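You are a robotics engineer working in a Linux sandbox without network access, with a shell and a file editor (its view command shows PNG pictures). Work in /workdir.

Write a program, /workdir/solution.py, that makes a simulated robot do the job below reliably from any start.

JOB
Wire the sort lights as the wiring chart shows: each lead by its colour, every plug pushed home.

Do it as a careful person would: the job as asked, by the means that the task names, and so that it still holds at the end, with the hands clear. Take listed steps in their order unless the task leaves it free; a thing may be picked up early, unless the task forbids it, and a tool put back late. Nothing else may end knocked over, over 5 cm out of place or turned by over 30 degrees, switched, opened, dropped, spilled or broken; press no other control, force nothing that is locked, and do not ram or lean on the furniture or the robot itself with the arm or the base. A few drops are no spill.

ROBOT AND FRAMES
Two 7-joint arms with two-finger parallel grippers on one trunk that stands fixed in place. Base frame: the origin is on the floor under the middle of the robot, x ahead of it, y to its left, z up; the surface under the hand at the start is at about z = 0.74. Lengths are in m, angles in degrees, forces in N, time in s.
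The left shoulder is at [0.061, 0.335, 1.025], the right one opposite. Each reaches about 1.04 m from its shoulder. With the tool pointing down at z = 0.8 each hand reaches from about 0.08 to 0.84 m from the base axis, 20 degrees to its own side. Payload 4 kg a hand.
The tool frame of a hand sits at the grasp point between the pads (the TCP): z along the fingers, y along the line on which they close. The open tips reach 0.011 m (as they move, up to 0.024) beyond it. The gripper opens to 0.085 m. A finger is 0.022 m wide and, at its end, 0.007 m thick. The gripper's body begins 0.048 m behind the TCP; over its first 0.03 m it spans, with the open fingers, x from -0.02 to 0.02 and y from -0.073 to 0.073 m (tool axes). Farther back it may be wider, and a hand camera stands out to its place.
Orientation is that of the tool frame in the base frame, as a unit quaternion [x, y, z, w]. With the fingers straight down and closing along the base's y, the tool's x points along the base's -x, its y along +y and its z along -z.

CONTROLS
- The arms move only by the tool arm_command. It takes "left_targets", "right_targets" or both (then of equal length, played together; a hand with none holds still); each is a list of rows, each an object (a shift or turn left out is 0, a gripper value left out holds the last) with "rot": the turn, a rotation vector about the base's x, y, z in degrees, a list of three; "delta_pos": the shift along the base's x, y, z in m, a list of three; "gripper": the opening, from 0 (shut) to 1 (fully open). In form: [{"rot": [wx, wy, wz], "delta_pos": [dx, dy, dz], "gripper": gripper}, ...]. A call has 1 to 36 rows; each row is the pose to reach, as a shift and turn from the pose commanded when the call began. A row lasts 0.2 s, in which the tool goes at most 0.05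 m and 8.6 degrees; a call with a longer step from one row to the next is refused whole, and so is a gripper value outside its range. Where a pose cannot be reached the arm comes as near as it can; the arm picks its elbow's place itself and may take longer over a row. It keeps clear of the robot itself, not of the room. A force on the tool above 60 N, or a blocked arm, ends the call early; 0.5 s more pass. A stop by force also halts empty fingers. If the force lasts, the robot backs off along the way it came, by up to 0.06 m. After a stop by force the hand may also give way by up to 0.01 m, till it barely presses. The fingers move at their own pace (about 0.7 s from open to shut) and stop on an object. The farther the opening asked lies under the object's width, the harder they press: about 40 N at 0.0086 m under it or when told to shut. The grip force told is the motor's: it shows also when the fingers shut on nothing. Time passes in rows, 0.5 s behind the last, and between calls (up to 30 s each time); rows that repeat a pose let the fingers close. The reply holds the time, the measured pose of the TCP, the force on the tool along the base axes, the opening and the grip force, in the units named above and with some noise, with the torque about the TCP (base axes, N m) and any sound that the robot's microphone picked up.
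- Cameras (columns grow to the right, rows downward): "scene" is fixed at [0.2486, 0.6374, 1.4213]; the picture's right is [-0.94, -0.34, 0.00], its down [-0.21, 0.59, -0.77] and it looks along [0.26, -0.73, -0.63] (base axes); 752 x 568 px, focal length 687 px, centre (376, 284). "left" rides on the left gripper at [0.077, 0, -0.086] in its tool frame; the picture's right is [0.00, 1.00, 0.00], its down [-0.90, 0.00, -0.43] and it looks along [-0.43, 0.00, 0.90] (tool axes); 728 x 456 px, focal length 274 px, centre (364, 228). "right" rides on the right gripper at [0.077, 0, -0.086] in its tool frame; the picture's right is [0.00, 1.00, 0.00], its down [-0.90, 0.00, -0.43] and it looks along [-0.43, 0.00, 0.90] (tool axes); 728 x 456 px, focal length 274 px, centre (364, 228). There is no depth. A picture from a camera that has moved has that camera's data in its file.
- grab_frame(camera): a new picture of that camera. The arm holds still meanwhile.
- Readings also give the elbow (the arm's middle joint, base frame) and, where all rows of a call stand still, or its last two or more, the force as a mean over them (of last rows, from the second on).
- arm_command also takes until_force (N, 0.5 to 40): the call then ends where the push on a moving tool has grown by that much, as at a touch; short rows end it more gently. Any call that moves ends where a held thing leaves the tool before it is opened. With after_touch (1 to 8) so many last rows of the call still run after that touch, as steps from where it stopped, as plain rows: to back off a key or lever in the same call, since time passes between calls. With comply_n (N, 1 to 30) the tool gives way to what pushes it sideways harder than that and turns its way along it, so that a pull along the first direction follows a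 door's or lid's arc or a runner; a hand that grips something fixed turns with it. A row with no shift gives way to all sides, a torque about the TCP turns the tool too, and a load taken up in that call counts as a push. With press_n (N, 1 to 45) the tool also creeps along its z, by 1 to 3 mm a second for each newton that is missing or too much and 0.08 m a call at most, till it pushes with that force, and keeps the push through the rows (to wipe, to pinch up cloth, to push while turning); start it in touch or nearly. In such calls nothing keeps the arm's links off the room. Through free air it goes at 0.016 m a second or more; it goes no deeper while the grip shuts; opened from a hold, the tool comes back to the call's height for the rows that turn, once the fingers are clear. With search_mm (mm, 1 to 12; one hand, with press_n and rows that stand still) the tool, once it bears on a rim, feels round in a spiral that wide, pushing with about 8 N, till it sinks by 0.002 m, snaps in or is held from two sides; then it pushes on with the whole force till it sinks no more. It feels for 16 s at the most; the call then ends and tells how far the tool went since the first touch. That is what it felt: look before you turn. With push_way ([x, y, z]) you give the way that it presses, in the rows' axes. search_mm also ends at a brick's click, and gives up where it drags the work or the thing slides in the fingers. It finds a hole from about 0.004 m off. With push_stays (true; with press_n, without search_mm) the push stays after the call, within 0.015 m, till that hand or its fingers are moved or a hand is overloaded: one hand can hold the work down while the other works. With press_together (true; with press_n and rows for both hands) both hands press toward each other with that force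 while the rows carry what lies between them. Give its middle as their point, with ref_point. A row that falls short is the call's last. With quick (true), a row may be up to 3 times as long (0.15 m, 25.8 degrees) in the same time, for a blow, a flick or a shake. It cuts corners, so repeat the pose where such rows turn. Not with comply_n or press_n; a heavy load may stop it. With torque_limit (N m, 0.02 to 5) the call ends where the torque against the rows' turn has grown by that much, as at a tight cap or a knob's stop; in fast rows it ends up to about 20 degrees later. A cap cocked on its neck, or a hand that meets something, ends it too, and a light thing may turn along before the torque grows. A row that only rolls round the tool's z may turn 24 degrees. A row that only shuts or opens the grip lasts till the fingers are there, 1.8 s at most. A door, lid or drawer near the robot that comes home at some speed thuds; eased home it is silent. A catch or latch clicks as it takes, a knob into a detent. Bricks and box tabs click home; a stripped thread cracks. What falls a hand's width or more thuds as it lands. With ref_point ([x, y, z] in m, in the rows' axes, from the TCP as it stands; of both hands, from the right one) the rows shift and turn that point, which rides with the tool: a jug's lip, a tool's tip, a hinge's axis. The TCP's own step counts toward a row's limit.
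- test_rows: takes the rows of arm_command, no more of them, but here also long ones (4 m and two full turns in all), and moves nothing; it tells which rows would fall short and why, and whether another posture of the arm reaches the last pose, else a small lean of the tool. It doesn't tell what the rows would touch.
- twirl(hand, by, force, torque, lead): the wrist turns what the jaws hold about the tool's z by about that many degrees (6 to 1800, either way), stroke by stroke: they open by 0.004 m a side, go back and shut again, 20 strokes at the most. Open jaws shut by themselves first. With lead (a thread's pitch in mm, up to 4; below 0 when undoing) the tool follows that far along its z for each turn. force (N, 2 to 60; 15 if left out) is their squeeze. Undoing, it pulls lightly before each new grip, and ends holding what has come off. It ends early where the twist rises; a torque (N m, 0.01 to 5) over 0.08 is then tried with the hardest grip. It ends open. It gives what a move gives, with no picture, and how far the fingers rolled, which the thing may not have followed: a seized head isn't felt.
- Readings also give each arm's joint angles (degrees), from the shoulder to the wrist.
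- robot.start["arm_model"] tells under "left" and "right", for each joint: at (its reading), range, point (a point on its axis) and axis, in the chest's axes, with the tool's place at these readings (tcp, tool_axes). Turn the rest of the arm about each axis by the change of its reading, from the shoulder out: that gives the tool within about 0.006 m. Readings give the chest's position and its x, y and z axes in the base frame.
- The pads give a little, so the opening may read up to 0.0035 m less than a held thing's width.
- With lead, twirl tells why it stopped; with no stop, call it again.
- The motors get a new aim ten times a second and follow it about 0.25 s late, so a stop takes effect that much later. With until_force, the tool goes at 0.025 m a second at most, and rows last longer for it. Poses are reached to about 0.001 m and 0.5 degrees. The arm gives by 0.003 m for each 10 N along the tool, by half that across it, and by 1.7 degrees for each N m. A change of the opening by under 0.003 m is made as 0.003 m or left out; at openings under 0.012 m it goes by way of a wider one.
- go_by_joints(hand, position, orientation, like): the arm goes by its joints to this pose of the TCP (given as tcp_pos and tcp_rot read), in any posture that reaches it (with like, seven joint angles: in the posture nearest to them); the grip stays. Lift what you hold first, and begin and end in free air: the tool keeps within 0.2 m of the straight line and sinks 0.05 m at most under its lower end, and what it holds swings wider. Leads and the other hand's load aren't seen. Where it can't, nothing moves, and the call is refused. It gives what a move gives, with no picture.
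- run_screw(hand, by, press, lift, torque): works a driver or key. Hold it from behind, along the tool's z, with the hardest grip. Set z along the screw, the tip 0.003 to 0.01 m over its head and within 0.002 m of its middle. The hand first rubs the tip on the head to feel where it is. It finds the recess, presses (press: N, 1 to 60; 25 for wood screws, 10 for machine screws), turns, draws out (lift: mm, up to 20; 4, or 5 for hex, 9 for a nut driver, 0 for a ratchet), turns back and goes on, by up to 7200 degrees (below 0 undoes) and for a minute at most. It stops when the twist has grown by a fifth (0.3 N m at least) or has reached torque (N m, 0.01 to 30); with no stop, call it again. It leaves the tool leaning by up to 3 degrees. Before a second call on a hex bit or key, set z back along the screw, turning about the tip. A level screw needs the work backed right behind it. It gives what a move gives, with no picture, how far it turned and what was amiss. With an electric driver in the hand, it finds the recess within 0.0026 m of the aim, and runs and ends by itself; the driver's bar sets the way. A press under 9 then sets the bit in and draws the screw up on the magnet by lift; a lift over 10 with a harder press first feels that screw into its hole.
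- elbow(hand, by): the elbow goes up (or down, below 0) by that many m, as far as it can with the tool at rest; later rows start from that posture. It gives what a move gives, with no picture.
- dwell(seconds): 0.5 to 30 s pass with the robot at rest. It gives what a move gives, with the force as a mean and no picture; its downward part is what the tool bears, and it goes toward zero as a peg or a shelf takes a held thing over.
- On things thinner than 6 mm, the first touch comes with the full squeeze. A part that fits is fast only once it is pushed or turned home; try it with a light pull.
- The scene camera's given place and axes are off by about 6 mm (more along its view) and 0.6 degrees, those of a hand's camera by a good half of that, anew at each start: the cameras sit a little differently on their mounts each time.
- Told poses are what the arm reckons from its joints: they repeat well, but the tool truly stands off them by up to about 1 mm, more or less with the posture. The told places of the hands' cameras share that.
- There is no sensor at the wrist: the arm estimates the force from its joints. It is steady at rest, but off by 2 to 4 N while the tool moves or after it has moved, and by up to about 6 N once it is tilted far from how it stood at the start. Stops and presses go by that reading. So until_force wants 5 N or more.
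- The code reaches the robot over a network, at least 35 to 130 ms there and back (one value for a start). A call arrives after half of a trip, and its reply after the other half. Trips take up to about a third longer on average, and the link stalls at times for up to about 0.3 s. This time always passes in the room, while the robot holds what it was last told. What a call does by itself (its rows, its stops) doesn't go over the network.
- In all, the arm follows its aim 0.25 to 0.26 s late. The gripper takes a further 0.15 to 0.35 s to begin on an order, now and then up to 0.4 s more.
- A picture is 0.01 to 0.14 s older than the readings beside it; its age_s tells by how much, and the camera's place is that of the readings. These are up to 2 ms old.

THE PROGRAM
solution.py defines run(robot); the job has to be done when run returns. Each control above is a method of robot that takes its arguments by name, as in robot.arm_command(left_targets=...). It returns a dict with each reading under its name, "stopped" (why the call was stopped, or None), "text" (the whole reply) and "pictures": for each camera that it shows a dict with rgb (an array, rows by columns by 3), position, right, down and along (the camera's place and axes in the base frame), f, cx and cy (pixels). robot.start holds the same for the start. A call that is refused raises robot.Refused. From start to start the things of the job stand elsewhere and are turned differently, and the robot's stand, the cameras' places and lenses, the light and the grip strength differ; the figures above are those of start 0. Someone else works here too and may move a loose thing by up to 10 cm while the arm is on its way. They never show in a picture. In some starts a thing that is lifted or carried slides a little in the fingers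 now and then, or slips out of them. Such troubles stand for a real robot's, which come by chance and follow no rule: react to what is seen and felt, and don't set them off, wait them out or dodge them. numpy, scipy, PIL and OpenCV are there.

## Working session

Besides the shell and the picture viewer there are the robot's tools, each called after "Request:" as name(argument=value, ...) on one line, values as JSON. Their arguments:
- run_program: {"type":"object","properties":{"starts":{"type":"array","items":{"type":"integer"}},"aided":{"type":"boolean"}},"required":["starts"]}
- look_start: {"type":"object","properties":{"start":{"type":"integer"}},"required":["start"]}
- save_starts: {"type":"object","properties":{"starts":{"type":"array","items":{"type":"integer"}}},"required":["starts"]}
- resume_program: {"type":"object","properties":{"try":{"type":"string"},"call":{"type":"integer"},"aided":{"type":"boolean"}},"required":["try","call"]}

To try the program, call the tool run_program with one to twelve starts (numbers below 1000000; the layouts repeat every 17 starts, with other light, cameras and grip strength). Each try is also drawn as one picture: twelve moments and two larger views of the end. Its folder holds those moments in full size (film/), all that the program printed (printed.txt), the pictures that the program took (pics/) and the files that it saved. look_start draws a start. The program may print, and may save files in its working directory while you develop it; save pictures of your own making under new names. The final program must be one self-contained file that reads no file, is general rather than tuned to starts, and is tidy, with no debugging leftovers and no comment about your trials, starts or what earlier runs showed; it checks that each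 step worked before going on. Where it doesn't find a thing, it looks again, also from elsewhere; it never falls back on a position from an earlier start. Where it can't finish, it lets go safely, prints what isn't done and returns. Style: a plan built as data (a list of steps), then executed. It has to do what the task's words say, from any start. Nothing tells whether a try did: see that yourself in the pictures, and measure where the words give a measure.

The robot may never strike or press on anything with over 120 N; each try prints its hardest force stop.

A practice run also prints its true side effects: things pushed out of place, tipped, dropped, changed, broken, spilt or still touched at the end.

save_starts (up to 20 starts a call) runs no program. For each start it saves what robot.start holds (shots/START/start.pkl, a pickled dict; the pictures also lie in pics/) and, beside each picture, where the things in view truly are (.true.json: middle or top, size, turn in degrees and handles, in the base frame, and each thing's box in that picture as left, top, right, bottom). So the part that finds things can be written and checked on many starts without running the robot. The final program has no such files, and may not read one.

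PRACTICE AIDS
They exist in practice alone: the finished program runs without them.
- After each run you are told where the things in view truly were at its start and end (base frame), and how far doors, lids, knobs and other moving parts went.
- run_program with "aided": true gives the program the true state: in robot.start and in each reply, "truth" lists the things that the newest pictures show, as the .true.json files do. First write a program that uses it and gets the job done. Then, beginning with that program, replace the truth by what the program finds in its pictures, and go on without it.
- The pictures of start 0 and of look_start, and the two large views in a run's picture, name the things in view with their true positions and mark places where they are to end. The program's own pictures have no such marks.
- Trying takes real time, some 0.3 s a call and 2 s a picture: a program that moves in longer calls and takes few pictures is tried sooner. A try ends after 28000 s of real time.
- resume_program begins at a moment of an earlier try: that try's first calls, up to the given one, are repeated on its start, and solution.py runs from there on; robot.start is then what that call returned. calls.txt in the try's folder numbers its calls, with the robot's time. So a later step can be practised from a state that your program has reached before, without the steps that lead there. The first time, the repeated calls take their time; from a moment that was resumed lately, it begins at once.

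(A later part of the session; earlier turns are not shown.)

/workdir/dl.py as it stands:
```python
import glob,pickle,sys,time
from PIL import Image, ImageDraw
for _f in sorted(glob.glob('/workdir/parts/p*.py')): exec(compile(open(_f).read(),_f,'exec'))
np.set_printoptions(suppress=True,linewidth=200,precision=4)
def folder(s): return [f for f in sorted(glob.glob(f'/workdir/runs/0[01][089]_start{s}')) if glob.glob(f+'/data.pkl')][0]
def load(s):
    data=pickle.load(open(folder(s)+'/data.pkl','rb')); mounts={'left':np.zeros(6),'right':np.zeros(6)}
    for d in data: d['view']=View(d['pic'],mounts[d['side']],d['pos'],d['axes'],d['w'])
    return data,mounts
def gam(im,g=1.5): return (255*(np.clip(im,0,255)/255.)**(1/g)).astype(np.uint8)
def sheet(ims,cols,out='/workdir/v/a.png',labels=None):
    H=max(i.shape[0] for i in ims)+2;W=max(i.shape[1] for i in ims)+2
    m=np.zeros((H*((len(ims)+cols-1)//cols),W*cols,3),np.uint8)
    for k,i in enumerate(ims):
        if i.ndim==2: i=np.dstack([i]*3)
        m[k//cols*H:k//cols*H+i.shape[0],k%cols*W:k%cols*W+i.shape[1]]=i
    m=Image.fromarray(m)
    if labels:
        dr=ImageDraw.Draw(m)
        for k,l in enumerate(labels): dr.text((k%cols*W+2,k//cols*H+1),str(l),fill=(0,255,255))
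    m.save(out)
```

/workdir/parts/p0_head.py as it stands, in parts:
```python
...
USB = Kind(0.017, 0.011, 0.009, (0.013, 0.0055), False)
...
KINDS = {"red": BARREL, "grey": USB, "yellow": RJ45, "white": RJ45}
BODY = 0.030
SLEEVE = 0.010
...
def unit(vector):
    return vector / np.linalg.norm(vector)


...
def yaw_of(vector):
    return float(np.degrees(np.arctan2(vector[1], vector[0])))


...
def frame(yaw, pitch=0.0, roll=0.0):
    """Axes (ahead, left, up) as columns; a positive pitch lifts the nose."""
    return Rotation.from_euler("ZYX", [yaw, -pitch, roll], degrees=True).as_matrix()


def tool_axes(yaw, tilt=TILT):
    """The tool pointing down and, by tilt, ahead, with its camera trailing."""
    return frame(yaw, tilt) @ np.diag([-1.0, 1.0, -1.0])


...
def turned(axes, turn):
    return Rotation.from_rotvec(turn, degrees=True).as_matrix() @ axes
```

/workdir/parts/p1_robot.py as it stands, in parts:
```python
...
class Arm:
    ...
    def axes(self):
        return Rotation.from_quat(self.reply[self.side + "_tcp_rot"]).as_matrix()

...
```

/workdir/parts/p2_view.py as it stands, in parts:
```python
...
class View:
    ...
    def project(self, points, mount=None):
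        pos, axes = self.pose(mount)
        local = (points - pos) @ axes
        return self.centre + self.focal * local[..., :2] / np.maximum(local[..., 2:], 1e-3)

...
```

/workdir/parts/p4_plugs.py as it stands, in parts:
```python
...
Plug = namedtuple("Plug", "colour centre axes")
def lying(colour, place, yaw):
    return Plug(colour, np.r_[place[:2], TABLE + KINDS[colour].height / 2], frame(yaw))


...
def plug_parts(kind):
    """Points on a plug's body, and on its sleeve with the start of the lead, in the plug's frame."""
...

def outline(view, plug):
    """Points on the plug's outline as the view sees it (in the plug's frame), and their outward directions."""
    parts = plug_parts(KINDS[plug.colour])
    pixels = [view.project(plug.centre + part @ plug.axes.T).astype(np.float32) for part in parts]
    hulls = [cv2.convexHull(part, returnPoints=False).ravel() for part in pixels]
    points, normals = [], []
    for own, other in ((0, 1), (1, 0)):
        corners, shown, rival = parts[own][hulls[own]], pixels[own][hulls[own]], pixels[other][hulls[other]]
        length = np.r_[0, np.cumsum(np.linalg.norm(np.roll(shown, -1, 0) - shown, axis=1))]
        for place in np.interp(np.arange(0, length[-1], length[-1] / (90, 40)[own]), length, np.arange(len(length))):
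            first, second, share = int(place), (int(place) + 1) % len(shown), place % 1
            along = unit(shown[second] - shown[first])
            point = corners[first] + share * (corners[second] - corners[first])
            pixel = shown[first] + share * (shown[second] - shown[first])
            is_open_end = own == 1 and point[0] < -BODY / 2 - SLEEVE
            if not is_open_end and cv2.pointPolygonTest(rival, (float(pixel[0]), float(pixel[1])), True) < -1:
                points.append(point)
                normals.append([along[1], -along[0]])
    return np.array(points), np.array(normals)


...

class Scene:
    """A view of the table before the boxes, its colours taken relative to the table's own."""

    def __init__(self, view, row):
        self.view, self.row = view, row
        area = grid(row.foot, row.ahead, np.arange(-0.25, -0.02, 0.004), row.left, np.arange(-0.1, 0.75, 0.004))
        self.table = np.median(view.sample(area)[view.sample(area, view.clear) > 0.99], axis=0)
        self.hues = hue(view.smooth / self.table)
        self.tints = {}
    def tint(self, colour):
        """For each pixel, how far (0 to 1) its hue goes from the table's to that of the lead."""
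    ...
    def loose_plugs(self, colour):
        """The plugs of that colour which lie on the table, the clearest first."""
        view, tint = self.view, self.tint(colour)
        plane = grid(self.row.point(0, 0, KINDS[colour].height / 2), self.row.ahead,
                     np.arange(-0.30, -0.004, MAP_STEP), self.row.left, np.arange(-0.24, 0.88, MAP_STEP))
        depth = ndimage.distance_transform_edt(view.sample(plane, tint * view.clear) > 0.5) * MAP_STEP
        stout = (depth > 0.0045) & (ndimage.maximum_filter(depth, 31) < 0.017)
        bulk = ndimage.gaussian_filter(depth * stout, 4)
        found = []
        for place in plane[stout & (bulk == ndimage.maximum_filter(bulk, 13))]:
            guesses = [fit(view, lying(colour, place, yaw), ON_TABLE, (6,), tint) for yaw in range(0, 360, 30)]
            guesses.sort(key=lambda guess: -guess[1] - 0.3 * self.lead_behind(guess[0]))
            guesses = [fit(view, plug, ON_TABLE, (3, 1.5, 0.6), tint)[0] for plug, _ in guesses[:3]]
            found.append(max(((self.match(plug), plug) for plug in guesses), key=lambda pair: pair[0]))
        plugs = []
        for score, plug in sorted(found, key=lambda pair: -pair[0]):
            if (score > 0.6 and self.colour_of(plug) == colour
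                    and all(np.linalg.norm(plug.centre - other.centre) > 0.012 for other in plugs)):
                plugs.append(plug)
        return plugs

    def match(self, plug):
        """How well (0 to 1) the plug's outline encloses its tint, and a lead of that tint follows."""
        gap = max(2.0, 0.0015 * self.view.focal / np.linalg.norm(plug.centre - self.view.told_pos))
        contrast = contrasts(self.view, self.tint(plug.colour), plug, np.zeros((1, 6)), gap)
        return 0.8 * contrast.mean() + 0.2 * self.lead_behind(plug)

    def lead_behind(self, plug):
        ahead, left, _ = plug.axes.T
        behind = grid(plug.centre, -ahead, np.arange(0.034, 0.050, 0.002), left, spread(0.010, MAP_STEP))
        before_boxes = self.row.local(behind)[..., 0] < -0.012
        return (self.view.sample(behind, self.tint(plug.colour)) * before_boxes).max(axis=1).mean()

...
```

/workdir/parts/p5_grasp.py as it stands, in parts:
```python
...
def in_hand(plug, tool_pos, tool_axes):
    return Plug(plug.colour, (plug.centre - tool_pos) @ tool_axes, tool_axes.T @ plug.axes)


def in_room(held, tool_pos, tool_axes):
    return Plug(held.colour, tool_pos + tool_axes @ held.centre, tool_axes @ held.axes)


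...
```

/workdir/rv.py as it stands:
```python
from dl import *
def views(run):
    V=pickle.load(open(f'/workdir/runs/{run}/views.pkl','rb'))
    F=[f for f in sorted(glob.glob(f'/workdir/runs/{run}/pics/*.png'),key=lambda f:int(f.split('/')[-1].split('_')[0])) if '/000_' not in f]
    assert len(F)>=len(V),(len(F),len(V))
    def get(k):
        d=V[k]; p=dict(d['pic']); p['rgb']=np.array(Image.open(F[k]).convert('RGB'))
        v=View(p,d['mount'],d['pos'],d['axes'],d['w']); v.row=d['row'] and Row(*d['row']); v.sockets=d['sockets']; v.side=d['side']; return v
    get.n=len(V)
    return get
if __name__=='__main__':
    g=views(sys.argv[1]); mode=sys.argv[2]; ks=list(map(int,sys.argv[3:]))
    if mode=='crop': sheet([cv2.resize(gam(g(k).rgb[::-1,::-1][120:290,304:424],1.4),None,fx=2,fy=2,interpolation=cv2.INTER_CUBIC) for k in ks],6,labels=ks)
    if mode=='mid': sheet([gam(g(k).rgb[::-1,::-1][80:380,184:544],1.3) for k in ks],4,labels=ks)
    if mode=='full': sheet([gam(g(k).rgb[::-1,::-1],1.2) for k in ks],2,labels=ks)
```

View /workdir/v/a.png

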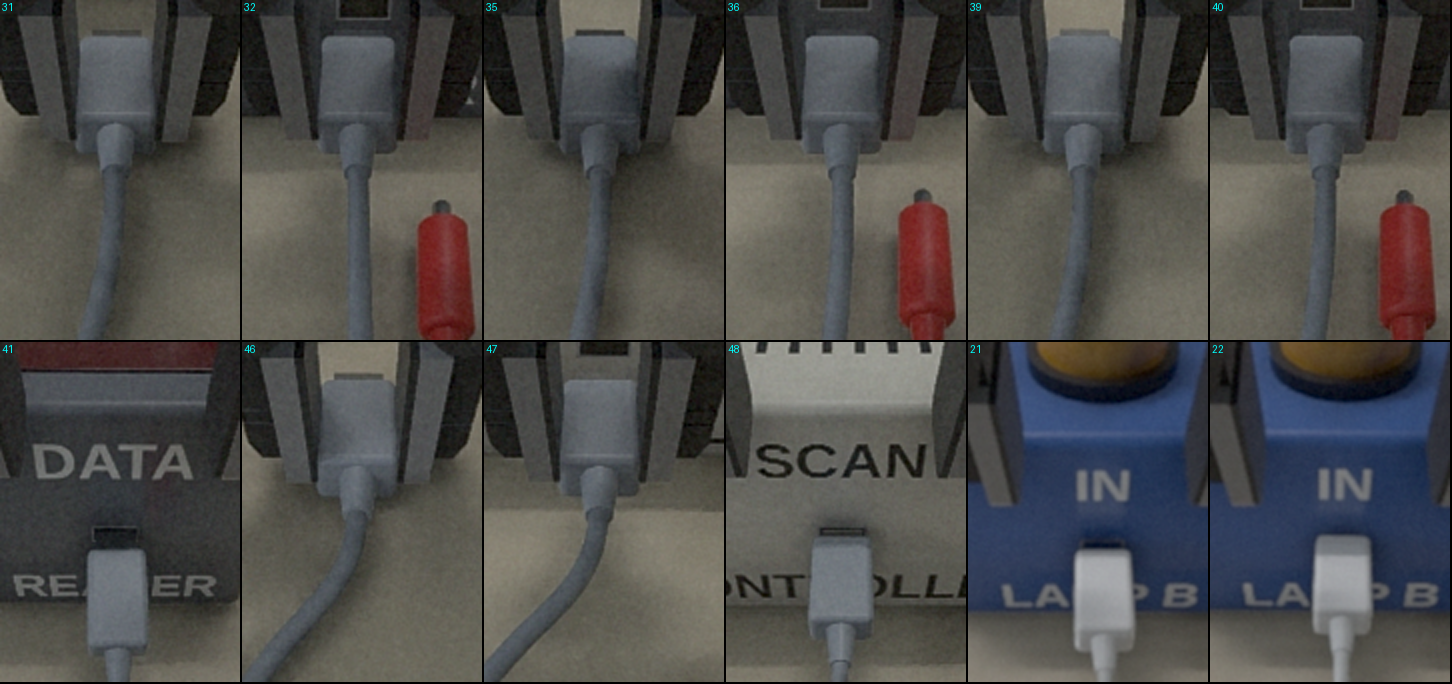

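```bash
cd /workdir
python - <<'E'
s=open('parts/p4_plugs.py').read()
a=s.index("def outline("); b=s.index("class Scene:")
s=s[:a]+'''def outline(view, plug, rear_only):
    """Points on the plug's outline as the view sees it (in the plug's frame), and their outward directions."""
    kind = KINDS[plug.colour]
    parts = plug_parts(kind)
    pixels = [view.project(plug.centre + part @ plug.axes.T).astype(np.float32) for part in parts]
    hulls = [cv2.convexHull(part, returnPoints=False).ravel() for part in pixels]
    points, normals = [], []
    for own, other, count in ((0, 1, 90), (1, 0, 40)):
        corners, shown, rival = parts[own][hulls[own]], pixels[own][hulls[own]], pixels[other][hulls[other]]
        length = np.r_[0, np.cumsum(np.linalg.norm(np.roll(shown, -1, 0) - shown, axis=1))]
        for place in np.interp(np.arange(count) / count * length[-1], length, np.arange(len(length))):
            first, second, share = int(place), (int(place) + 1) % len(shown), place % 1
            pixel = shown[first] + share * (shown[second] - shown[first])
            if cv2.pointPolygonTest(rival, pixel.tolist(), True) < -1:
                points.append(corners[first] + share * (corners[second] - corners[first]))
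                normals.append(unit(shown[second] - shown[first])[::-1] * [1, -1])
    points, normals = np.array(points), np.array(normals)
    # The metal nose has much the same hue as a grey or white body, so there is no edge to go by.
    at_nose = (points[:, 0] > BODY / 2 - 0.002) & (np.abs(points[:, 1]) < 0.006) & (not kind.is_round)
    kept = (points[:, 0] > -BODY / 2 - SLEEVE) & (points[:, 0] < -0.012 if rear_only else ~at_nose)
    return points[kept], normals[kept]


def contrasts(view, tint, plug, moves, gap, rear_only):
    """The tint inside the outline less that outside, for each move (shift and turn in the plug's frame)."""
    points, normals = outline(view, plug, rear_only)
    turns = Rotation.from_rotvec(moves[:, 3:], degrees=True).as_matrix()
    pixels = view.project(plug.centre + (points @ turns.transpose(0, 2, 1) + moves[:, None, :3]) @ plug.axes.T)
    inside, outside = (cv2.remap(tint, (pixels + side * gap * normals).astype(np.float32), None, cv2.INTER_LINEAR)
                       for side in (-1, 1))
    return (inside - outside).mean(axis=1)


def slippage(before, after, held):
    """How far the held plug's rear and front have moved across the camera's view from one picture to the other."""
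    kind, shifts = KINDS[held.colour], []
    plug = in_room(held, before.tool_pos, before.tool_axes)
    top, half = kind.height / 2, kind.width / 2
    edges = [np.sqrt(np.linalg.norm(np.gradient(view.smooth, axis=(0, 1)), axis=(0, 3)) + 1) for view in (before, after)]
    for corners in ([[-BODY / 2 + 0.003, half - 0.002, top], [-BODY / 2 - SLEEVE, 0.002 - half, -0.004]],
                    [[BODY / 2 + 0.001, half - 0.002, top + 0.001], [BODY / 2 - 0.012, 0.002 - half, top]]):
        pixels = np.round(before.project(plug.centre + np.array(corners) @ plug.axes.T)).astype(int)
        (left, upper), (right, lower) = pixels.min(axis=0), pixels.max(axis=0) + 1
        likeness = cv2.matchTemplate(edges[1][upper - 16:lower + 16, left:right], edges[0][upper:lower, left:right],
                                     cv2.TM_CCOEFF_NORMED).ravel()
        shifts.append((likeness.argmax() - 16, likeness.max(), likeness[16]))
    return shifts


# The moves that a fit may make: (shift, turn) in the plug's frame.
ON_TABLE = np.diag([0.001, 0.001, 0.001, 3.0, 3.0, 3.0])[[0, 1, 5]]
WITHOUT_TURNING = ON_TABLE[:2]


'''+s[b:]
s=s.replace('''            guesses = [fit(view, lying(colour, place, yaw), ON_TABLE, (6,), tint) for yaw in range(0, 360, 30)]
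            guesses.sort(key=lambda guess: -guess[1] - 0.3 * self.lead_behind(guess[0]))
            guesses = [fit(view, plug, ON_TABLE, (3, 1.5, 0.6), tint)[0] for plug, _ in guesses[:3]]
''','''            guesses = [self.fit(lying(colour, place, yaw), ON_TABLE, (6,)) for yaw in range(0, 360, 30)]
            guesses.sort(key=self.match, reverse=True)
            guesses = [self.fit(plug, ON_TABLE, (3, 1.5, 0.6)) for plug in guesses[:3]]
''')
a=s.index("    def match("); b=s.index("    def lead_behind(")
s=s[:a]+'''    def pixels_per_metre(self, plug):
        return self.view.focal / np.linalg.norm(plug.centre - self.view.told_pos)

    def fit(self, plug, freedoms, reaches, rear_only=False):
        """Moves the plug, by ever smaller steps, till its outline best encloses its tint."""
        steps = np.array(list(product(np.linspace(-1, 1, 7), repeat=len(freedoms)))) @ freedoms
        for reach in reaches:
            gap = max(1.2, 0.0003 * reach * self.pixels_per_metre(plug))
            scores = contrasts(self.view, self.tint(plug.colour), plug, steps * reach, gap, rear_only)
            move = steps[scores.argmax()] * reach
            plug = Plug(plug.colour, plug.centre + plug.axes @ move[:3], plug.axes @ turned(np.eye(3), move[3:]))
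        return plug

    def match(self, plug, rear_only=False):
        """How well (0 to 1) the plug's outline encloses its tint, and a lead of that tint follows."""
        gap = max(2.0, 0.0015 * self.pixels_per_metre(plug))
        contrast = contrasts(self.view, self.tint(plug.colour), plug, np.zeros((1, 6)), gap, rear_only)[0]
        return 0.8 * contrast + 0.2 * self.lead_behind(plug)

'''+s[b:]
open('parts/p4_plugs.py','w').write(s)
E
cat > t10.py <<'E'
from rv import *
import re
for run in sys.argv[1:]:
    g=views(run); L=open(f'runs/{run}/log.txt').read().split('\n')
    for i,l in enumerate(L):
        m=re.search(r'#(\d+) gripped.* (red|grey|white|yellow) (red|grey|white|yellow)',l)
        if not m: continue
        k=int(m.group(1)); c=m.group(2); h,v=g(k-1),g(k)
        hs=Scene(h,h.row); P=hs.loose_plugs(c); p=min(P,key=lambda p:np.linalg.norm(p.centre-v.tool_pos))
        left=v.tool_axes[:,1]; q=lying(c,p.centre+left*(left@(v.tool_pos-p.centre)),yaw_of(-v.tool_axes[:,0]))
        sc=Scene(v,v.row); f=sc.fit(q,WITHOUT_TURNING,(4,1.5,.5),True)
        out=''
        if any(f'#{k+1} hold' in x for x in L): out=np.array(slippage(v,g(k+1),in_hand(f,v.tool_pos,v.tool_axes))).round(2).tolist()
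        print(run[:3],k,c,((f.centre-q.centre)@q.axes*1e3).round(1)[:2],'%.2f'%sc.match(f,True),out)
E
python t10.py 011_start0 012_start0 013_start0
```

```text
011 19 white [0.8 1. ] 0.85 [[0.0, 0.7, 0.7], [0.0, 0.95, 0.95]]
011 24 white [1.3 1. ] 0.84 [[0.0, 0.63, 0.63], [0.0, 0.95, 0.95]]
011 29 grey [-0.  -0.3] 0.81 [[0.0, 0.5, 0.5], [0.0, 0.89, 0.89]]
011 38 grey [-0.  -0.3] 0.64 
012 19 white [-0.  1.] 0.83 [[0.0, 0.7, 0.7], [0.0, 0.95, 0.95]]
012 25 white [0.8 1.3] 0.88 [[0.0, 0.56, 0.56], [0.0, 0.93, 0.93]]
012 31 grey [0.2 0.5] 0.79 [[0.0, 0.54, 0.54], [0.0, 0.92, 0.92]]
012 41 grey [0.2 0. ] 0.63 [[1.0, 0.42, 0.41], [0.0, 0.89, 0.89]]
012 51 grey [2.2 0.2] 0.65 
012 58 grey [ 5.3 -0.5] 0.44 
012 73 yellow [-0.2  1.2] 0.92 [[0.0, 0.74, 0.74], [0.0, 0.96, 0.96]]
012 81 yellow [-0.3  0.5] 0.90 [[1.0, 0.56, 0.51], [0.0, 0.89, 0.89]]
012 87 red [-1.   0.2] 0.94 [[0.0, 0.75, 0.75], [1.0, 0.9, 0.89]]
012 97 red [-0.3  0.3] 0.93 [[0.0, 0.72, 0.72], [0.0, 0.87, 0.87]]
013 19 white [0.5 0.8] 0.84 [[0.0, 0.7, 0.7], [0.0, 0.94, 0.94]]
013 25 white [0.3 0.7] 0.83 [[0.0, 0.57, 0.57], [0.0, 0.94, 0.94]]
013 31 grey [ 0.7 -0.5] 0.76 [[0.0, 0.56, 0.56], [0.0, 0.91, 0.91]]
013 35 grey [ 0.7 -0. ] 0.81 [[0.0, 0.55, 0.55], [0.0, 0.63, 0.63]]
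013 39 grey [0.5 0. ] 0.77 [[0.0, 0.52, 0.52], [-3.0, 0.62, 0.53]]
013 46 grey [ 0.2 -0.3] 0.67 [[0.0, 0.49, 0.49], [-3.0, 0.62, 0.46]]
013 75 yellow [-0.2  0.8] 0.93 [[0.0, 0.73, 0.73], [0.0, 0.95, 0.95]]
013 81 yellow [-0.2  0.2] 0.91 [[1.0, 0.55, 0.54], [0.0, 0.87, 0.87]]
013 87 red [-0.7 -0.2] 0.95 [[0.0, 0.78, 0.78], [0.0, 0.89, 0.89]]
013 93 red [ 2.7 -0.5] 0.74 
```

```bash
cd /workdir && ls && cat build.sh && cat parts/p0_head.py parts/p1_robot.py
```

```text
__pycache__
build.sh
collect.py
dev.py
devlog.py
dl.py
ex.py
kin.py
lg.sh
mont.py
parts
pics
runs
rv.py
shots
solution.py
start0
t1.py
t10.py
t2.py
t3.py
t4.py
t5.py
t6.py
t7.py
t8.py
t9.py
v
#!/bin/bash
# ./build.sh [final]
cd /workdir
if [ "$1" = final ]; then cat parts/p*.py | grep -v '# dev$' > solution.py; else cat parts/p*.py > solution.py; fi
python -c "import ast;ast.parse(open('/workdir/solution.py').read())" && wc -l solution.py
"""Wire the sort lights as the wiring chart shows.

The hand cameras find the row of boxes and are calibrated on its sockets. Then each plug is picked up,
lined up with its socket, felt into it, pushed home and inspected.
"""
from collections import namedtuple
from functools import cached_property
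from itertools import permutations, product

import cv2
import numpy as np
from scipy import ndimage
from scipy.optimize import least_squares
from scipy.spatial.transform import Rotation
import sys; sys.path.insert(0, '/workdir'); from devlog import LOG  # dev

# ---------------------------------------------------------------------------------------------------
# The job and its things. Lengths are in m, angles in degrees and forces in N.
# ---------------------------------------------------------------------------------------------------

CHART = {
    "red": ("SUPPLY DC", "CONTROLLER POWER"),
    "grey": ("READER DATA", "CONTROLLER SCAN"),
    "yellow": ("CONTROLLER LINE", "LAMP A IN"),
    "white": ("LAMP A OUT", "LAMP B IN"),
}

# Width and height of a plug's body, length of its nose, and width and height of its socket's opening.
Kind = namedtuple("Kind", "width height nose hole is_round")
BARREL = Kind(0.013, 0.013, 0.010, (0.0065, 0.0065), True)
USB = Kind(0.017, 0.011, 0.009, (0.013, 0.0055), False)
RJ45 = Kind(0.017, 0.014, 0.013, (0.0127, 0.009), False)
KINDS = {"red": BARREL, "grey": USB, "yellow": RJ45, "white": RJ45}
BODY = 0.030
SLEEVE = 0.010

# The leads' colours (red, green, blue) as multiples of the table's.
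SHADES = {"red": (1.03, 0.34, 0.38), "grey": (0.93, 1.03, 1.28), "yellow": (1.46, 1.31, 0.52),
          "white": (1.41, 1.52, 1.77)}

# How far to the left of lamp B's socket each socket is looked for.
SOCKETS = {
    "SUPPLY DC": 0.635, "READER DATA": 0.510, "CONTROLLER POWER": 0.400, "CONTROLLER SCAN": 0.340,
    "CONTROLLER LINE": 0.280, "LAMP A IN": 0.185, "LAMP A OUT": 0.125, "LAMP B IN": 0.0,
}
LEAD_OF = {socket: colour for colour, ends in CHART.items() for socket in ends}
ROW_ENDS = (-0.055, 0.678)
LAMP_PITCH = 0.155
BOX_HEIGHT = 0.085
SOCKET_HEIGHT = 0.040
TABLE = 0.74

TILT = 15.0
UP = np.array([0.0, 0.0, 1.0])


class Setback(Exception):
    """A step did not work out; it may be tried anew."""


def unit(vector):
    return vector / np.linalg.norm(vector)


def heading(yaw):
    return np.array([np.cos(np.radians(yaw)), np.sin(np.radians(yaw)), 0.0])


def yaw_of(vector):
    return float(np.degrees(np.arctan2(vector[1], vector[0])))


def wrap(angle):
    return (angle + 180.0) % 360.0 - 180.0


def frame(yaw, pitch=0.0, roll=0.0):
    """Axes (ahead, left, up) as columns; a positive pitch lifts the nose."""
    return Rotation.from_euler("ZYX", [yaw, -pitch, roll], degrees=True).as_matrix()


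def tool_axes(yaw, tilt=TILT):
    """The tool pointing down and, by tilt, ahead, with its camera trailing."""
    return frame(yaw, tilt) @ np.diag([-1.0, 1.0, -1.0])


def turn_between(axes, to):
    return Rotation.from_matrix(to @ axes.T).as_rotvec(degrees=True)


def turned(axes, turn):
    return Rotation.from_rotvec(turn, degrees=True).as_matrix() @ axes


# ---------------------------------------------------------------------------------------------------
# The robot
# ---------------------------------------------------------------------------------------------------

FULL_OPENING = 0.085
WRIST_LENGTH = 0.31


def tip_reach(opening):
    """How far the fingertips stand out beyond the TCP."""
    return 0.024 - 0.013 * ((opening - 0.010) / 0.075) ** 2


def finger_outline(opening):
    """Corners of the finger on the tool's +y side with its links, in the tool frame."""
    half, tip = opening / 2, tip_reach(opening)
    profile = [(0.011, half, tip), (0.011, half + 0.007, tip), (0.011, half + 0.013, tip - 0.012),
               (0.011, half, tip - 0.038), (0.014, half + 0.034, tip - 0.052),
               (0.020, 0.058 + 0.18 * opening, -0.075), (0.020, 0.005, -0.075)]
    return np.array([(sign * x, y, z) for x, y, z in profile for sign in (1, -1)])


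class Chain:
    """An arm's kinematics, for choosing a posture before the arm is moved."""

    def __init__(self, model, chest, chest_axes):
        chest_axes = np.array(chest_axes, float).T
        self.rest = np.radians(model["at"])
        self.limits = np.array(model["range"])
        self.points = np.array(model["point"]) @ chest_axes.T + chest
        self.axes = np.array([unit(chest_axes @ axis) for axis in model["axis"]])
        self.tcp = chest_axes @ model["tcp"] + chest
        self.tool = chest_axes @ np.array(model["tool_axes"]).T

    def forward(self, joints):
        """The tool's place and axes, and a point and the direction of each joint's axis."""
        turns = Rotation.from_rotvec(self.axes * (joints - self.rest)[:, None]).as_matrix()
        turn, shift, points, axes = np.eye(3), np.zeros(3), [], []
        for own, point, axis in zip(turns, self.points, self.axes):
            points.append(turn @ point + shift)
            axes.append(turn @ axis)
            shift = shift + turn @ (point - own @ point)
            turn = turn @ own
        return turn @ self.tcp + shift, turn @ self.tool, np.array(points), np.array(axes)

    def solve(self, pos, axes, swing, joints):
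        """Joint angles and elbow for a pose, the elbow swung that far to the left; None if out of reach."""
        left = unit(np.cross(UP, pos - WRIST_LENGTH * axes[:, 2] - self.points[1]))
        for _ in range(30):
            tcp, tool, points, joint_axes = self.forward(joints)
            miss = np.r_[pos - tcp, 0.3 * np.radians(turn_between(tool, axes)),
                         swing - left @ (points[3] - points[1])]
            if np.abs(miss).max() < 5e-4:
                return joints, points[3]
            slope = np.vstack([np.cross(joint_axes, tcp - points).T, 0.3 * joint_axes.T,
                               np.cross(joint_axes, points[3] - points) @ left * (np.arange(7) < 3)])
            step = slope.T @ np.linalg.solve(slope @ slope.T + 1e-4 * np.eye(7), miss)
            joints = joints + step * min(1.0, 0.5 / np.abs(step).max())
        return None

    def posture(self, poses, elbow_span, present):
        """The best joint angles at the first pose for going on through the others, or None.

        The last joint's stops lie where the tool heads as the forearm does, so a path has to stay on one side
        of them. The wrist also has to stay bent, and the elbow within its span of y.
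        """
        best = (-np.inf, None)
        for swing in (0.0, 0.06, -0.06, 0.12, -0.12, 0.18, -0.18, 0.23, -0.23):
            joints, path = self.rest, []
            for pos, axes in poses:
                found = self.solve(pos, axes, swing, joints)
                if found is None or not elbow_span[0] < found[1][1] < elbow_span[1]:
                    break
                joints = found[0]
                path.append(np.degrees(joints))
            else:
                path = np.array(path)
                path += wrap(path[0]) - path[0]
                spare = min((path - self.limits[:, 0]).min(), (self.limits[:, 1] - path).min(),
                            path[:, 5].min() - 10.0, path[:, 3].min() - 20.0)
                merit = min(spare, 25.0) - 30.0 * abs(swing) - 0.02 * abs(path[0, 6] - present[6])
                if spare > 2.0 and merit > best[0]:
                    best = (merit, path[0])
        return best[1]


class Arm:
    """One arm with its hand and camera. It keeps count of the commanded pose, which the rows start from."""

    def __init__(self, robot, side):
        self.robot, self.side = robot, side
        self.reply = start = robot.start
        self.chain = Chain(start["arm_model"][side], np.array(start["chest position"]), start["chest axes"])
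        self.aim_pos, self.aim_axes = self.pos, self.axes
        self.mount = np.zeros(6)
        self.row, self.sockets = None, {}
        self.heard_snap = False

    @property
    def pos(self):
        return np.array(self.reply[self.side + "_tcp_pos"])

    @property
    def axes(self):
        return Rotation.from_quat(self.reply[self.side + "_tcp_rot"]).as_matrix()

    @property
    def force(self):
        return np.array(self.reply[self.side + "_wrist_force"])

    @property
    def joints(self):
        return self.reply[self.side + "_joint angles"]

    @property
    def opening(self):
        return self.reply[self.side + "_gripper_width"]

    def play(self, poses, opening=None, **options):
        """Runs one call whose rows are the given poses."""
        rows = [{"delta_pos": (pos - self.aim_pos).tolist(), "rot": turn_between(self.aim_axes, axes).tolist()}
                for pos, axes in poses]
        if opening is not None:
            rows[0]["gripper"] = opening / FULL_OPENING
        self.reply = self.robot.arm_command(**{self.side + "_targets": rows}, **options)
        LOG.reply(self)  # dev
        self.heard_snap |= any(line.startswith("heard") and "snap" in line for line in self.reply["text"].splitlines())
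        self.aim_pos, self.aim_axes = (self.pos, self.axes) if self.reply["stopped"] else poses[-1]

    def line_to(self, pos, axes, step, turn_step=6.0):
        turn = turn_between(self.aim_axes, axes)
        count = int(max(np.linalg.norm(pos - self.aim_pos) / step, np.linalg.norm(turn) / turn_step)) + 1
        return [(self.aim_pos + share * (pos - self.aim_pos), turned(self.aim_axes, share * turn))
                for share in np.arange(1, count + 1) / count]

    def move(self, pos, axes=None, step=0.03, opening=None):
        """Goes in a straight line through free air, and checks that the tool got there."""
        axes = self.aim_axes if axes is None else axes
        for _ in range(2):
            poses = self.line_to(pos, axes, step)
            for first in range(0, len(poses), 36):
                self.play(poses[first:first + 36], opening)
                if self.reply["stopped"]:
                    raise Setback(f"the {self.side} hand was {self.reply['stopped']}")
            if np.linalg.norm(self.pos - pos) < 0.004 and np.linalg.norm(turn_between(self.axes, axes)) < 2.0:
                return
            LOG("   SHORT", ((self.pos - pos) * 1e3).round(1), turn_between(axes, self.axes).round(1), self.force, np.round(self.joints))  # dev
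            if np.linalg.norm(self.force) > 10:
                self.relax()
                raise Setback(f"the {self.side} hand met something")
            self.aim_pos, self.aim_axes = self.pos, self.axes
        raise Setback(f"the {self.side} hand fell short of its aim")

    def place(self, pos, axes):
        """Moves, then takes out what the joints' friction has left over."""
        self.move(pos, axes, step=0.01)
        for _ in range(3):
            if np.linalg.norm(pos - self.pos) < 0.0005:
                break
            self.play([(self.aim_pos + pos - self.pos, turned(self.aim_axes, turn_between(self.axes, axes)))])

    def lower(self, pos, axes):
        """Comes down gently, and tells whether the tool got there without meeting anything."""
        self.play(self.line_to(pos, axes, 0.005), until_force=10)
        return self.pos[2] < pos[2] + 0.002

    def relax(self):
        """Takes the strain out of the arm without moving the tool."""
        self.play(self.line_to(self.pos, self.axes, 0.005, 1.0))
        for _ in range(3):
            if np.linalg.norm(self.force) < 5:
                break
            self.play(self.line_to(self.aim_pos + 0.0003 * self.force, self.aim_axes, 0.005))
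        self.aim_pos, self.aim_axes = self.pos, self.axes

    def grip(self, opening):
        self.play([(self.aim_pos, self.aim_axes)], opening)

    def take_posture(self, pos, axes, joints):
        try:
            self.reply = self.robot.go_by_joints(
                hand=self.side, position=pos.tolist(), orientation=Rotation.from_matrix(axes).as_quat().tolist(),
                like=joints.tolist())
        except self.robot.Refused as refusal:
            raise Setback(f"the {self.side} arm cannot take its posture: {refusal}") from None
        LOG.reply(self)  # dev
        if self.reply["stopped"] or np.linalg.norm(self.pos - pos) > 0.004:
            self.aim_pos, self.aim_axes = self.pos, self.axes
            raise Setback(f"the {self.side} arm did not reach its posture")
        self.aim_pos, self.aim_axes = pos, axes

    def look(self):
        self.reply = self.robot.dwell(seconds=0.5)
        picture = self.robot.grab_frame(camera=self.side)["pictures"][self.side]
        LOG.picture(self, picture)  # dev
        return View(picture, self.mount, self.pos, self.axes, self.opening)
```

```bash
cd /workdir && cat parts/p2_view.py parts/p3_sockets.py
```

```text
# ---------------------------------------------------------------------------------------------------
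# Pictures
# ---------------------------------------------------------------------------------------------------

class View:
    """A hand camera's picture. mount is that camera's error (shift, turn), shared by all its pictures."""

    def __init__(self, picture, mount, tool_pos, tool_axes, opening):
        self.rgb = np.asarray(picture["rgb"], np.float32)
        self.told_pos = np.array(picture["position"])
        self.told_axes = Rotation.from_matrix(np.column_stack(
            [picture["right"], picture["down"], picture["along"]])).as_matrix()
        self.focal = picture["f"]
        self.centre = np.array([picture["cx"], picture["cy"]]) - 0.5
        self.mount = mount
        self.tool_pos, self.tool_axes, self.opening = tool_pos, tool_axes, opening

    def pose(self, mount=None):
        mount = self.mount if mount is None else mount
        return (self.told_pos + self.told_axes @ mount[:3],
                self.told_axes @ Rotation.from_rotvec(mount[3:]).as_matrix())

    def project(self, points, mount=None):
        pos, axes = self.pose(mount)
        local = (points - pos) @ axes
        return self.centre + self.focal * local[..., :2] / np.maximum(local[..., 2:], 1e-3)

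    def sample(self, points, image=None):
        """The picture's values at a grid of points in the room; 0 outside the picture."""
        pixels = self.project(points).astype(np.float32)
        return cv2.remap(self.rgb if image is None else image, pixels[..., 0], pixels[..., 1], cv2.INTER_LINEAR)

    @cached_property
    def smooth(self):
        return cv2.GaussianBlur(self.rgb, (0, 0), 0.8)

    @cached_property
    def clear(self):
        """1 where the picture is well away from the fingers and its own border, else 0."""
        clear = np.ones(self.rgb.shape[:2], np.uint8)
        for side in (1, -1):
            corners = self.tool_pos + (finger_outline(self.opening) * [1, side, 1]) @ self.tool_axes.T
            cv2.fillConvexPoly(clear, cv2.convexHull(np.round(self.project(corners)).astype(np.int32)), 0)
        return (ndimage.distance_transform_edt(np.pad(clear, 1))[1:-1, 1:-1] > 5).astype(np.float32)


def grid(origin, down, downs, right, rights):
    """Points for a picture of a plane: its rows run along down, its columns along right."""
    return origin + np.multiply.outer(downs, down)[:, None] + np.multiply.outer(rights, right)[None]


def spread(reach, step):
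    count = int(round(reach / step))
    return np.arange(-count, count + 1) * step


class Row:
    """The row of boxes: the foot of lamp B's front under its socket, and the heading into the fronts."""

    def __init__(self, foot, yaw):
        self.foot, self.yaw = foot, yaw
        self.ahead, self.left = heading(yaw), heading(yaw + 90.0)

    def point(self, ahead, left, up):
        return self.foot + ahead * self.ahead + left * self.left + up * UP

    def local(self, points):
        return (points - self.foot) @ frame(self.yaw)

    def socket(self, name):
        return self.point(0.0, SOCKETS[name], SOCKET_HEIGHT)


def find_row(view):
    """Finds the row roughly, by the front feet of the green and the blue lamp."""
    step = 0.002
    plane = grid(TABLE * UP, heading(0), np.arange(0.35, 0.95, step), heading(90), np.arange(-0.8, 0.5, step))
    red, green, blue = np.moveaxis(view.sample(plane, view.smooth), -1, 0)
    feet = []
    for mask in (green > 1.3 * np.maximum(red, blue) + 3, (blue > 1.6 * red + 3) & (blue > 1.25 * green)):
        labels, count = ndimage.label(ndimage.binary_opening(mask, iterations=2))
        blobs = [plane[labels == label] for label in range(1, count + 1)]
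        blobs = [blob for blob in blobs if len(blob) * step ** 2 > 0.004]
        if not blobs:
            return None
        blob = min(blobs, key=lambda points: points[:, 0].min())
        near = np.percentile(blob[:, 0], 0.5)
        feet.append(np.array([near, blob[blob[:, 0] < near + 0.015, 1].mean(), TABLE]))
    if abs(np.linalg.norm(feet[0] - feet[1]) - LAMP_PITCH) > 0.02:
        return None
    return Row(feet[1], yaw_of(feet[0] - feet[1]) - 90.0)



# ---------------------------------------------------------------------------------------------------
# Finding the sockets, and with them the error of a hand camera's mount
# ---------------------------------------------------------------------------------------------------

FACE_STEP = 0.00025
RIM = 0.0009
MOUNT_SPREAD = np.r_[0.004, 0.004, 0.008, np.radians([0.5, 0.5, 0.5])]


def socket_patterns(kind, blur):
    """A socket's opening and rim as seen from the front."""
    across, down = np.meshgrid(*(spread(size / 2 + 0.0035, FACE_STEP) for size in kind.hole))
    if kind.is_round:
        outside = np.hypot(across, down) - kind.hole[0] / 2
    else:
        outside = np.maximum(np.abs(across) - kind.hole[0] / 2, np.abs(down) - kind.hole[1] / 2)
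    opening, with_rim = (np.clip(0.5 - (outside - grown) / FACE_STEP, 0, 1) for grown in (0.0, RIM))
    patterns = [ndimage.gaussian_filter(pattern, blur / FACE_STEP) for pattern in (opening, with_rim - opening)]
    return np.array([pattern - pattern.mean() for pattern in patterns], np.float32)


def socket_likeness(view, row, name, place, reach):
    """How much the box front looks like that socket (0 to 1) at shifts down and to the right of a place."""
    kind = KINDS[LEAD_OF[name]]
    line = view.pose()[0] - place
    pixel = np.linalg.norm(line) / view.focal
    slant = np.abs(unit(line) @ row.ahead) / np.hypot(unit(line) @ row.ahead, unit(line) @ np.array([row.left, UP]).T)
    if pixel > 0.0011 or slant.min() < 0.33:
        return None
    patterns = socket_patterns(kind, 0.8 * pixel / slant)
    width, height = (reach + size / 2 + 0.0035 for size in kind.hole)
    points = grid(place, -UP, spread(height, FACE_STEP), -row.left, spread(width, FACE_STEP))
    patch = view.sample(points).mean(axis=-1)
    seen = view.sample(points, view.clear)
    window = np.ones(patterns.shape[1:], np.float32)
    total, squares, cover, *overlaps = (cv2.matchTemplate(image, pattern, cv2.TM_CCORR) for image, pattern in (
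        (patch - patch.mean(), window), ((patch - patch.mean()) ** 2, window), (seen, window),
        (patch, patterns[0]), (patch, patterns[1])))
    flat = patterns.reshape(2, -1)
    opening, rim = np.tensordot(np.linalg.inv(flat @ flat.T), overlaps, 1)
    share = (opening * overlaps[0] + rim * overlaps[1]) / (squares - total ** 2 / window.size + window.size)
    return share * (rim > opening + 4) * (opening < 0.4 * rim.clip(min=0) + 2) * (cover > 0.999 * window.size)


def peak(scores, step):
    """The highest score, and its place (rows, columns) measured from the middle; None if it is cut off."""
    at = np.array(np.unravel_index(scores.argmax(), scores.shape))
    if at.min() == 0 or (at + 1 == scores.shape).any():
        return 0.0, None
    lines = scores[at[0] - 1:at[0] + 2, at[1]], scores[at[0], at[1] - 1:at[1] + 2]
    if np.min(lines) <= 0:
        return 0.0, None
    fine = [0.5 * (before - after) / min(before - 2 * top + after, -1e-9) for before, top, after in lines]
    return scores.max(), (at + fine - (np.array(scores.shape) - 1) / 2) * step


def sight_sockets(view, row, places, reach, together=False, least=0.5):
    """The pixels at which the view shows sockets, looked for near their places, singly or as one pattern."""
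    maps = {name: socket_likeness(view, row, name, place, reach) for name, place in places.items()}
    maps = {name: scores for name, scores in maps.items() if scores is not None}
    if together and maps:
        size = min(min(scores.shape) for scores in maps.values())
        pattern = sum(ndimage.maximum_filter(scores[:size, :size], 17) ** 2 for scores in maps.values())
        shift = peak(ndimage.gaussian_filter(pattern, 4), FACE_STEP)[1]
        if shift is None:
            return {}
        moved = {name: places[name] - shift[0] * UP - shift[1] * row.left for name in maps}
        return sight_sockets(view, row, moved, 0.005)
    pixels = {}
    for name, scores in maps.items():
        score, shift = peak(scores, FACE_STEP)
        if score > least:
            pixels[name] = view.project(places[name] - shift[0] * UP - shift[1] * row.left)
    return pixels


def adjust(sightings, row):
    """Fits the camera's mount and the sockets' places to the sightings (view, socket, pixel)."""
    names = list(SOCKETS)

    def unpack(values):
        fitted = Row(row.foot + values[6:9], row.yaw + values[9])
        return values[:6], fitted, {name: fitted.socket(name) + own
                                    for name, own in zip(names, values[10:].reshape(-1, 3))}

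    def misses(values):
        mount, _, places = unpack(values)
        pixels = np.array([view.project(places[name], mount) - pixel for view, name, pixel in sightings]) / 0.4
        softened = pixels / (1 + (pixels ** 2).sum(axis=1, keepdims=True) / 9) ** 0.4
        return np.r_[softened.ravel(), values / spreads]

    spreads = np.r_[MOUNT_SPREAD, 0.02, 0.02, 0.0005, 2.0, np.tile([0.001, 0.001, 0.0003], len(names))]
    return unpack(least_squares(misses, np.zeros(len(spreads)), x_scale=spreads).x)
```

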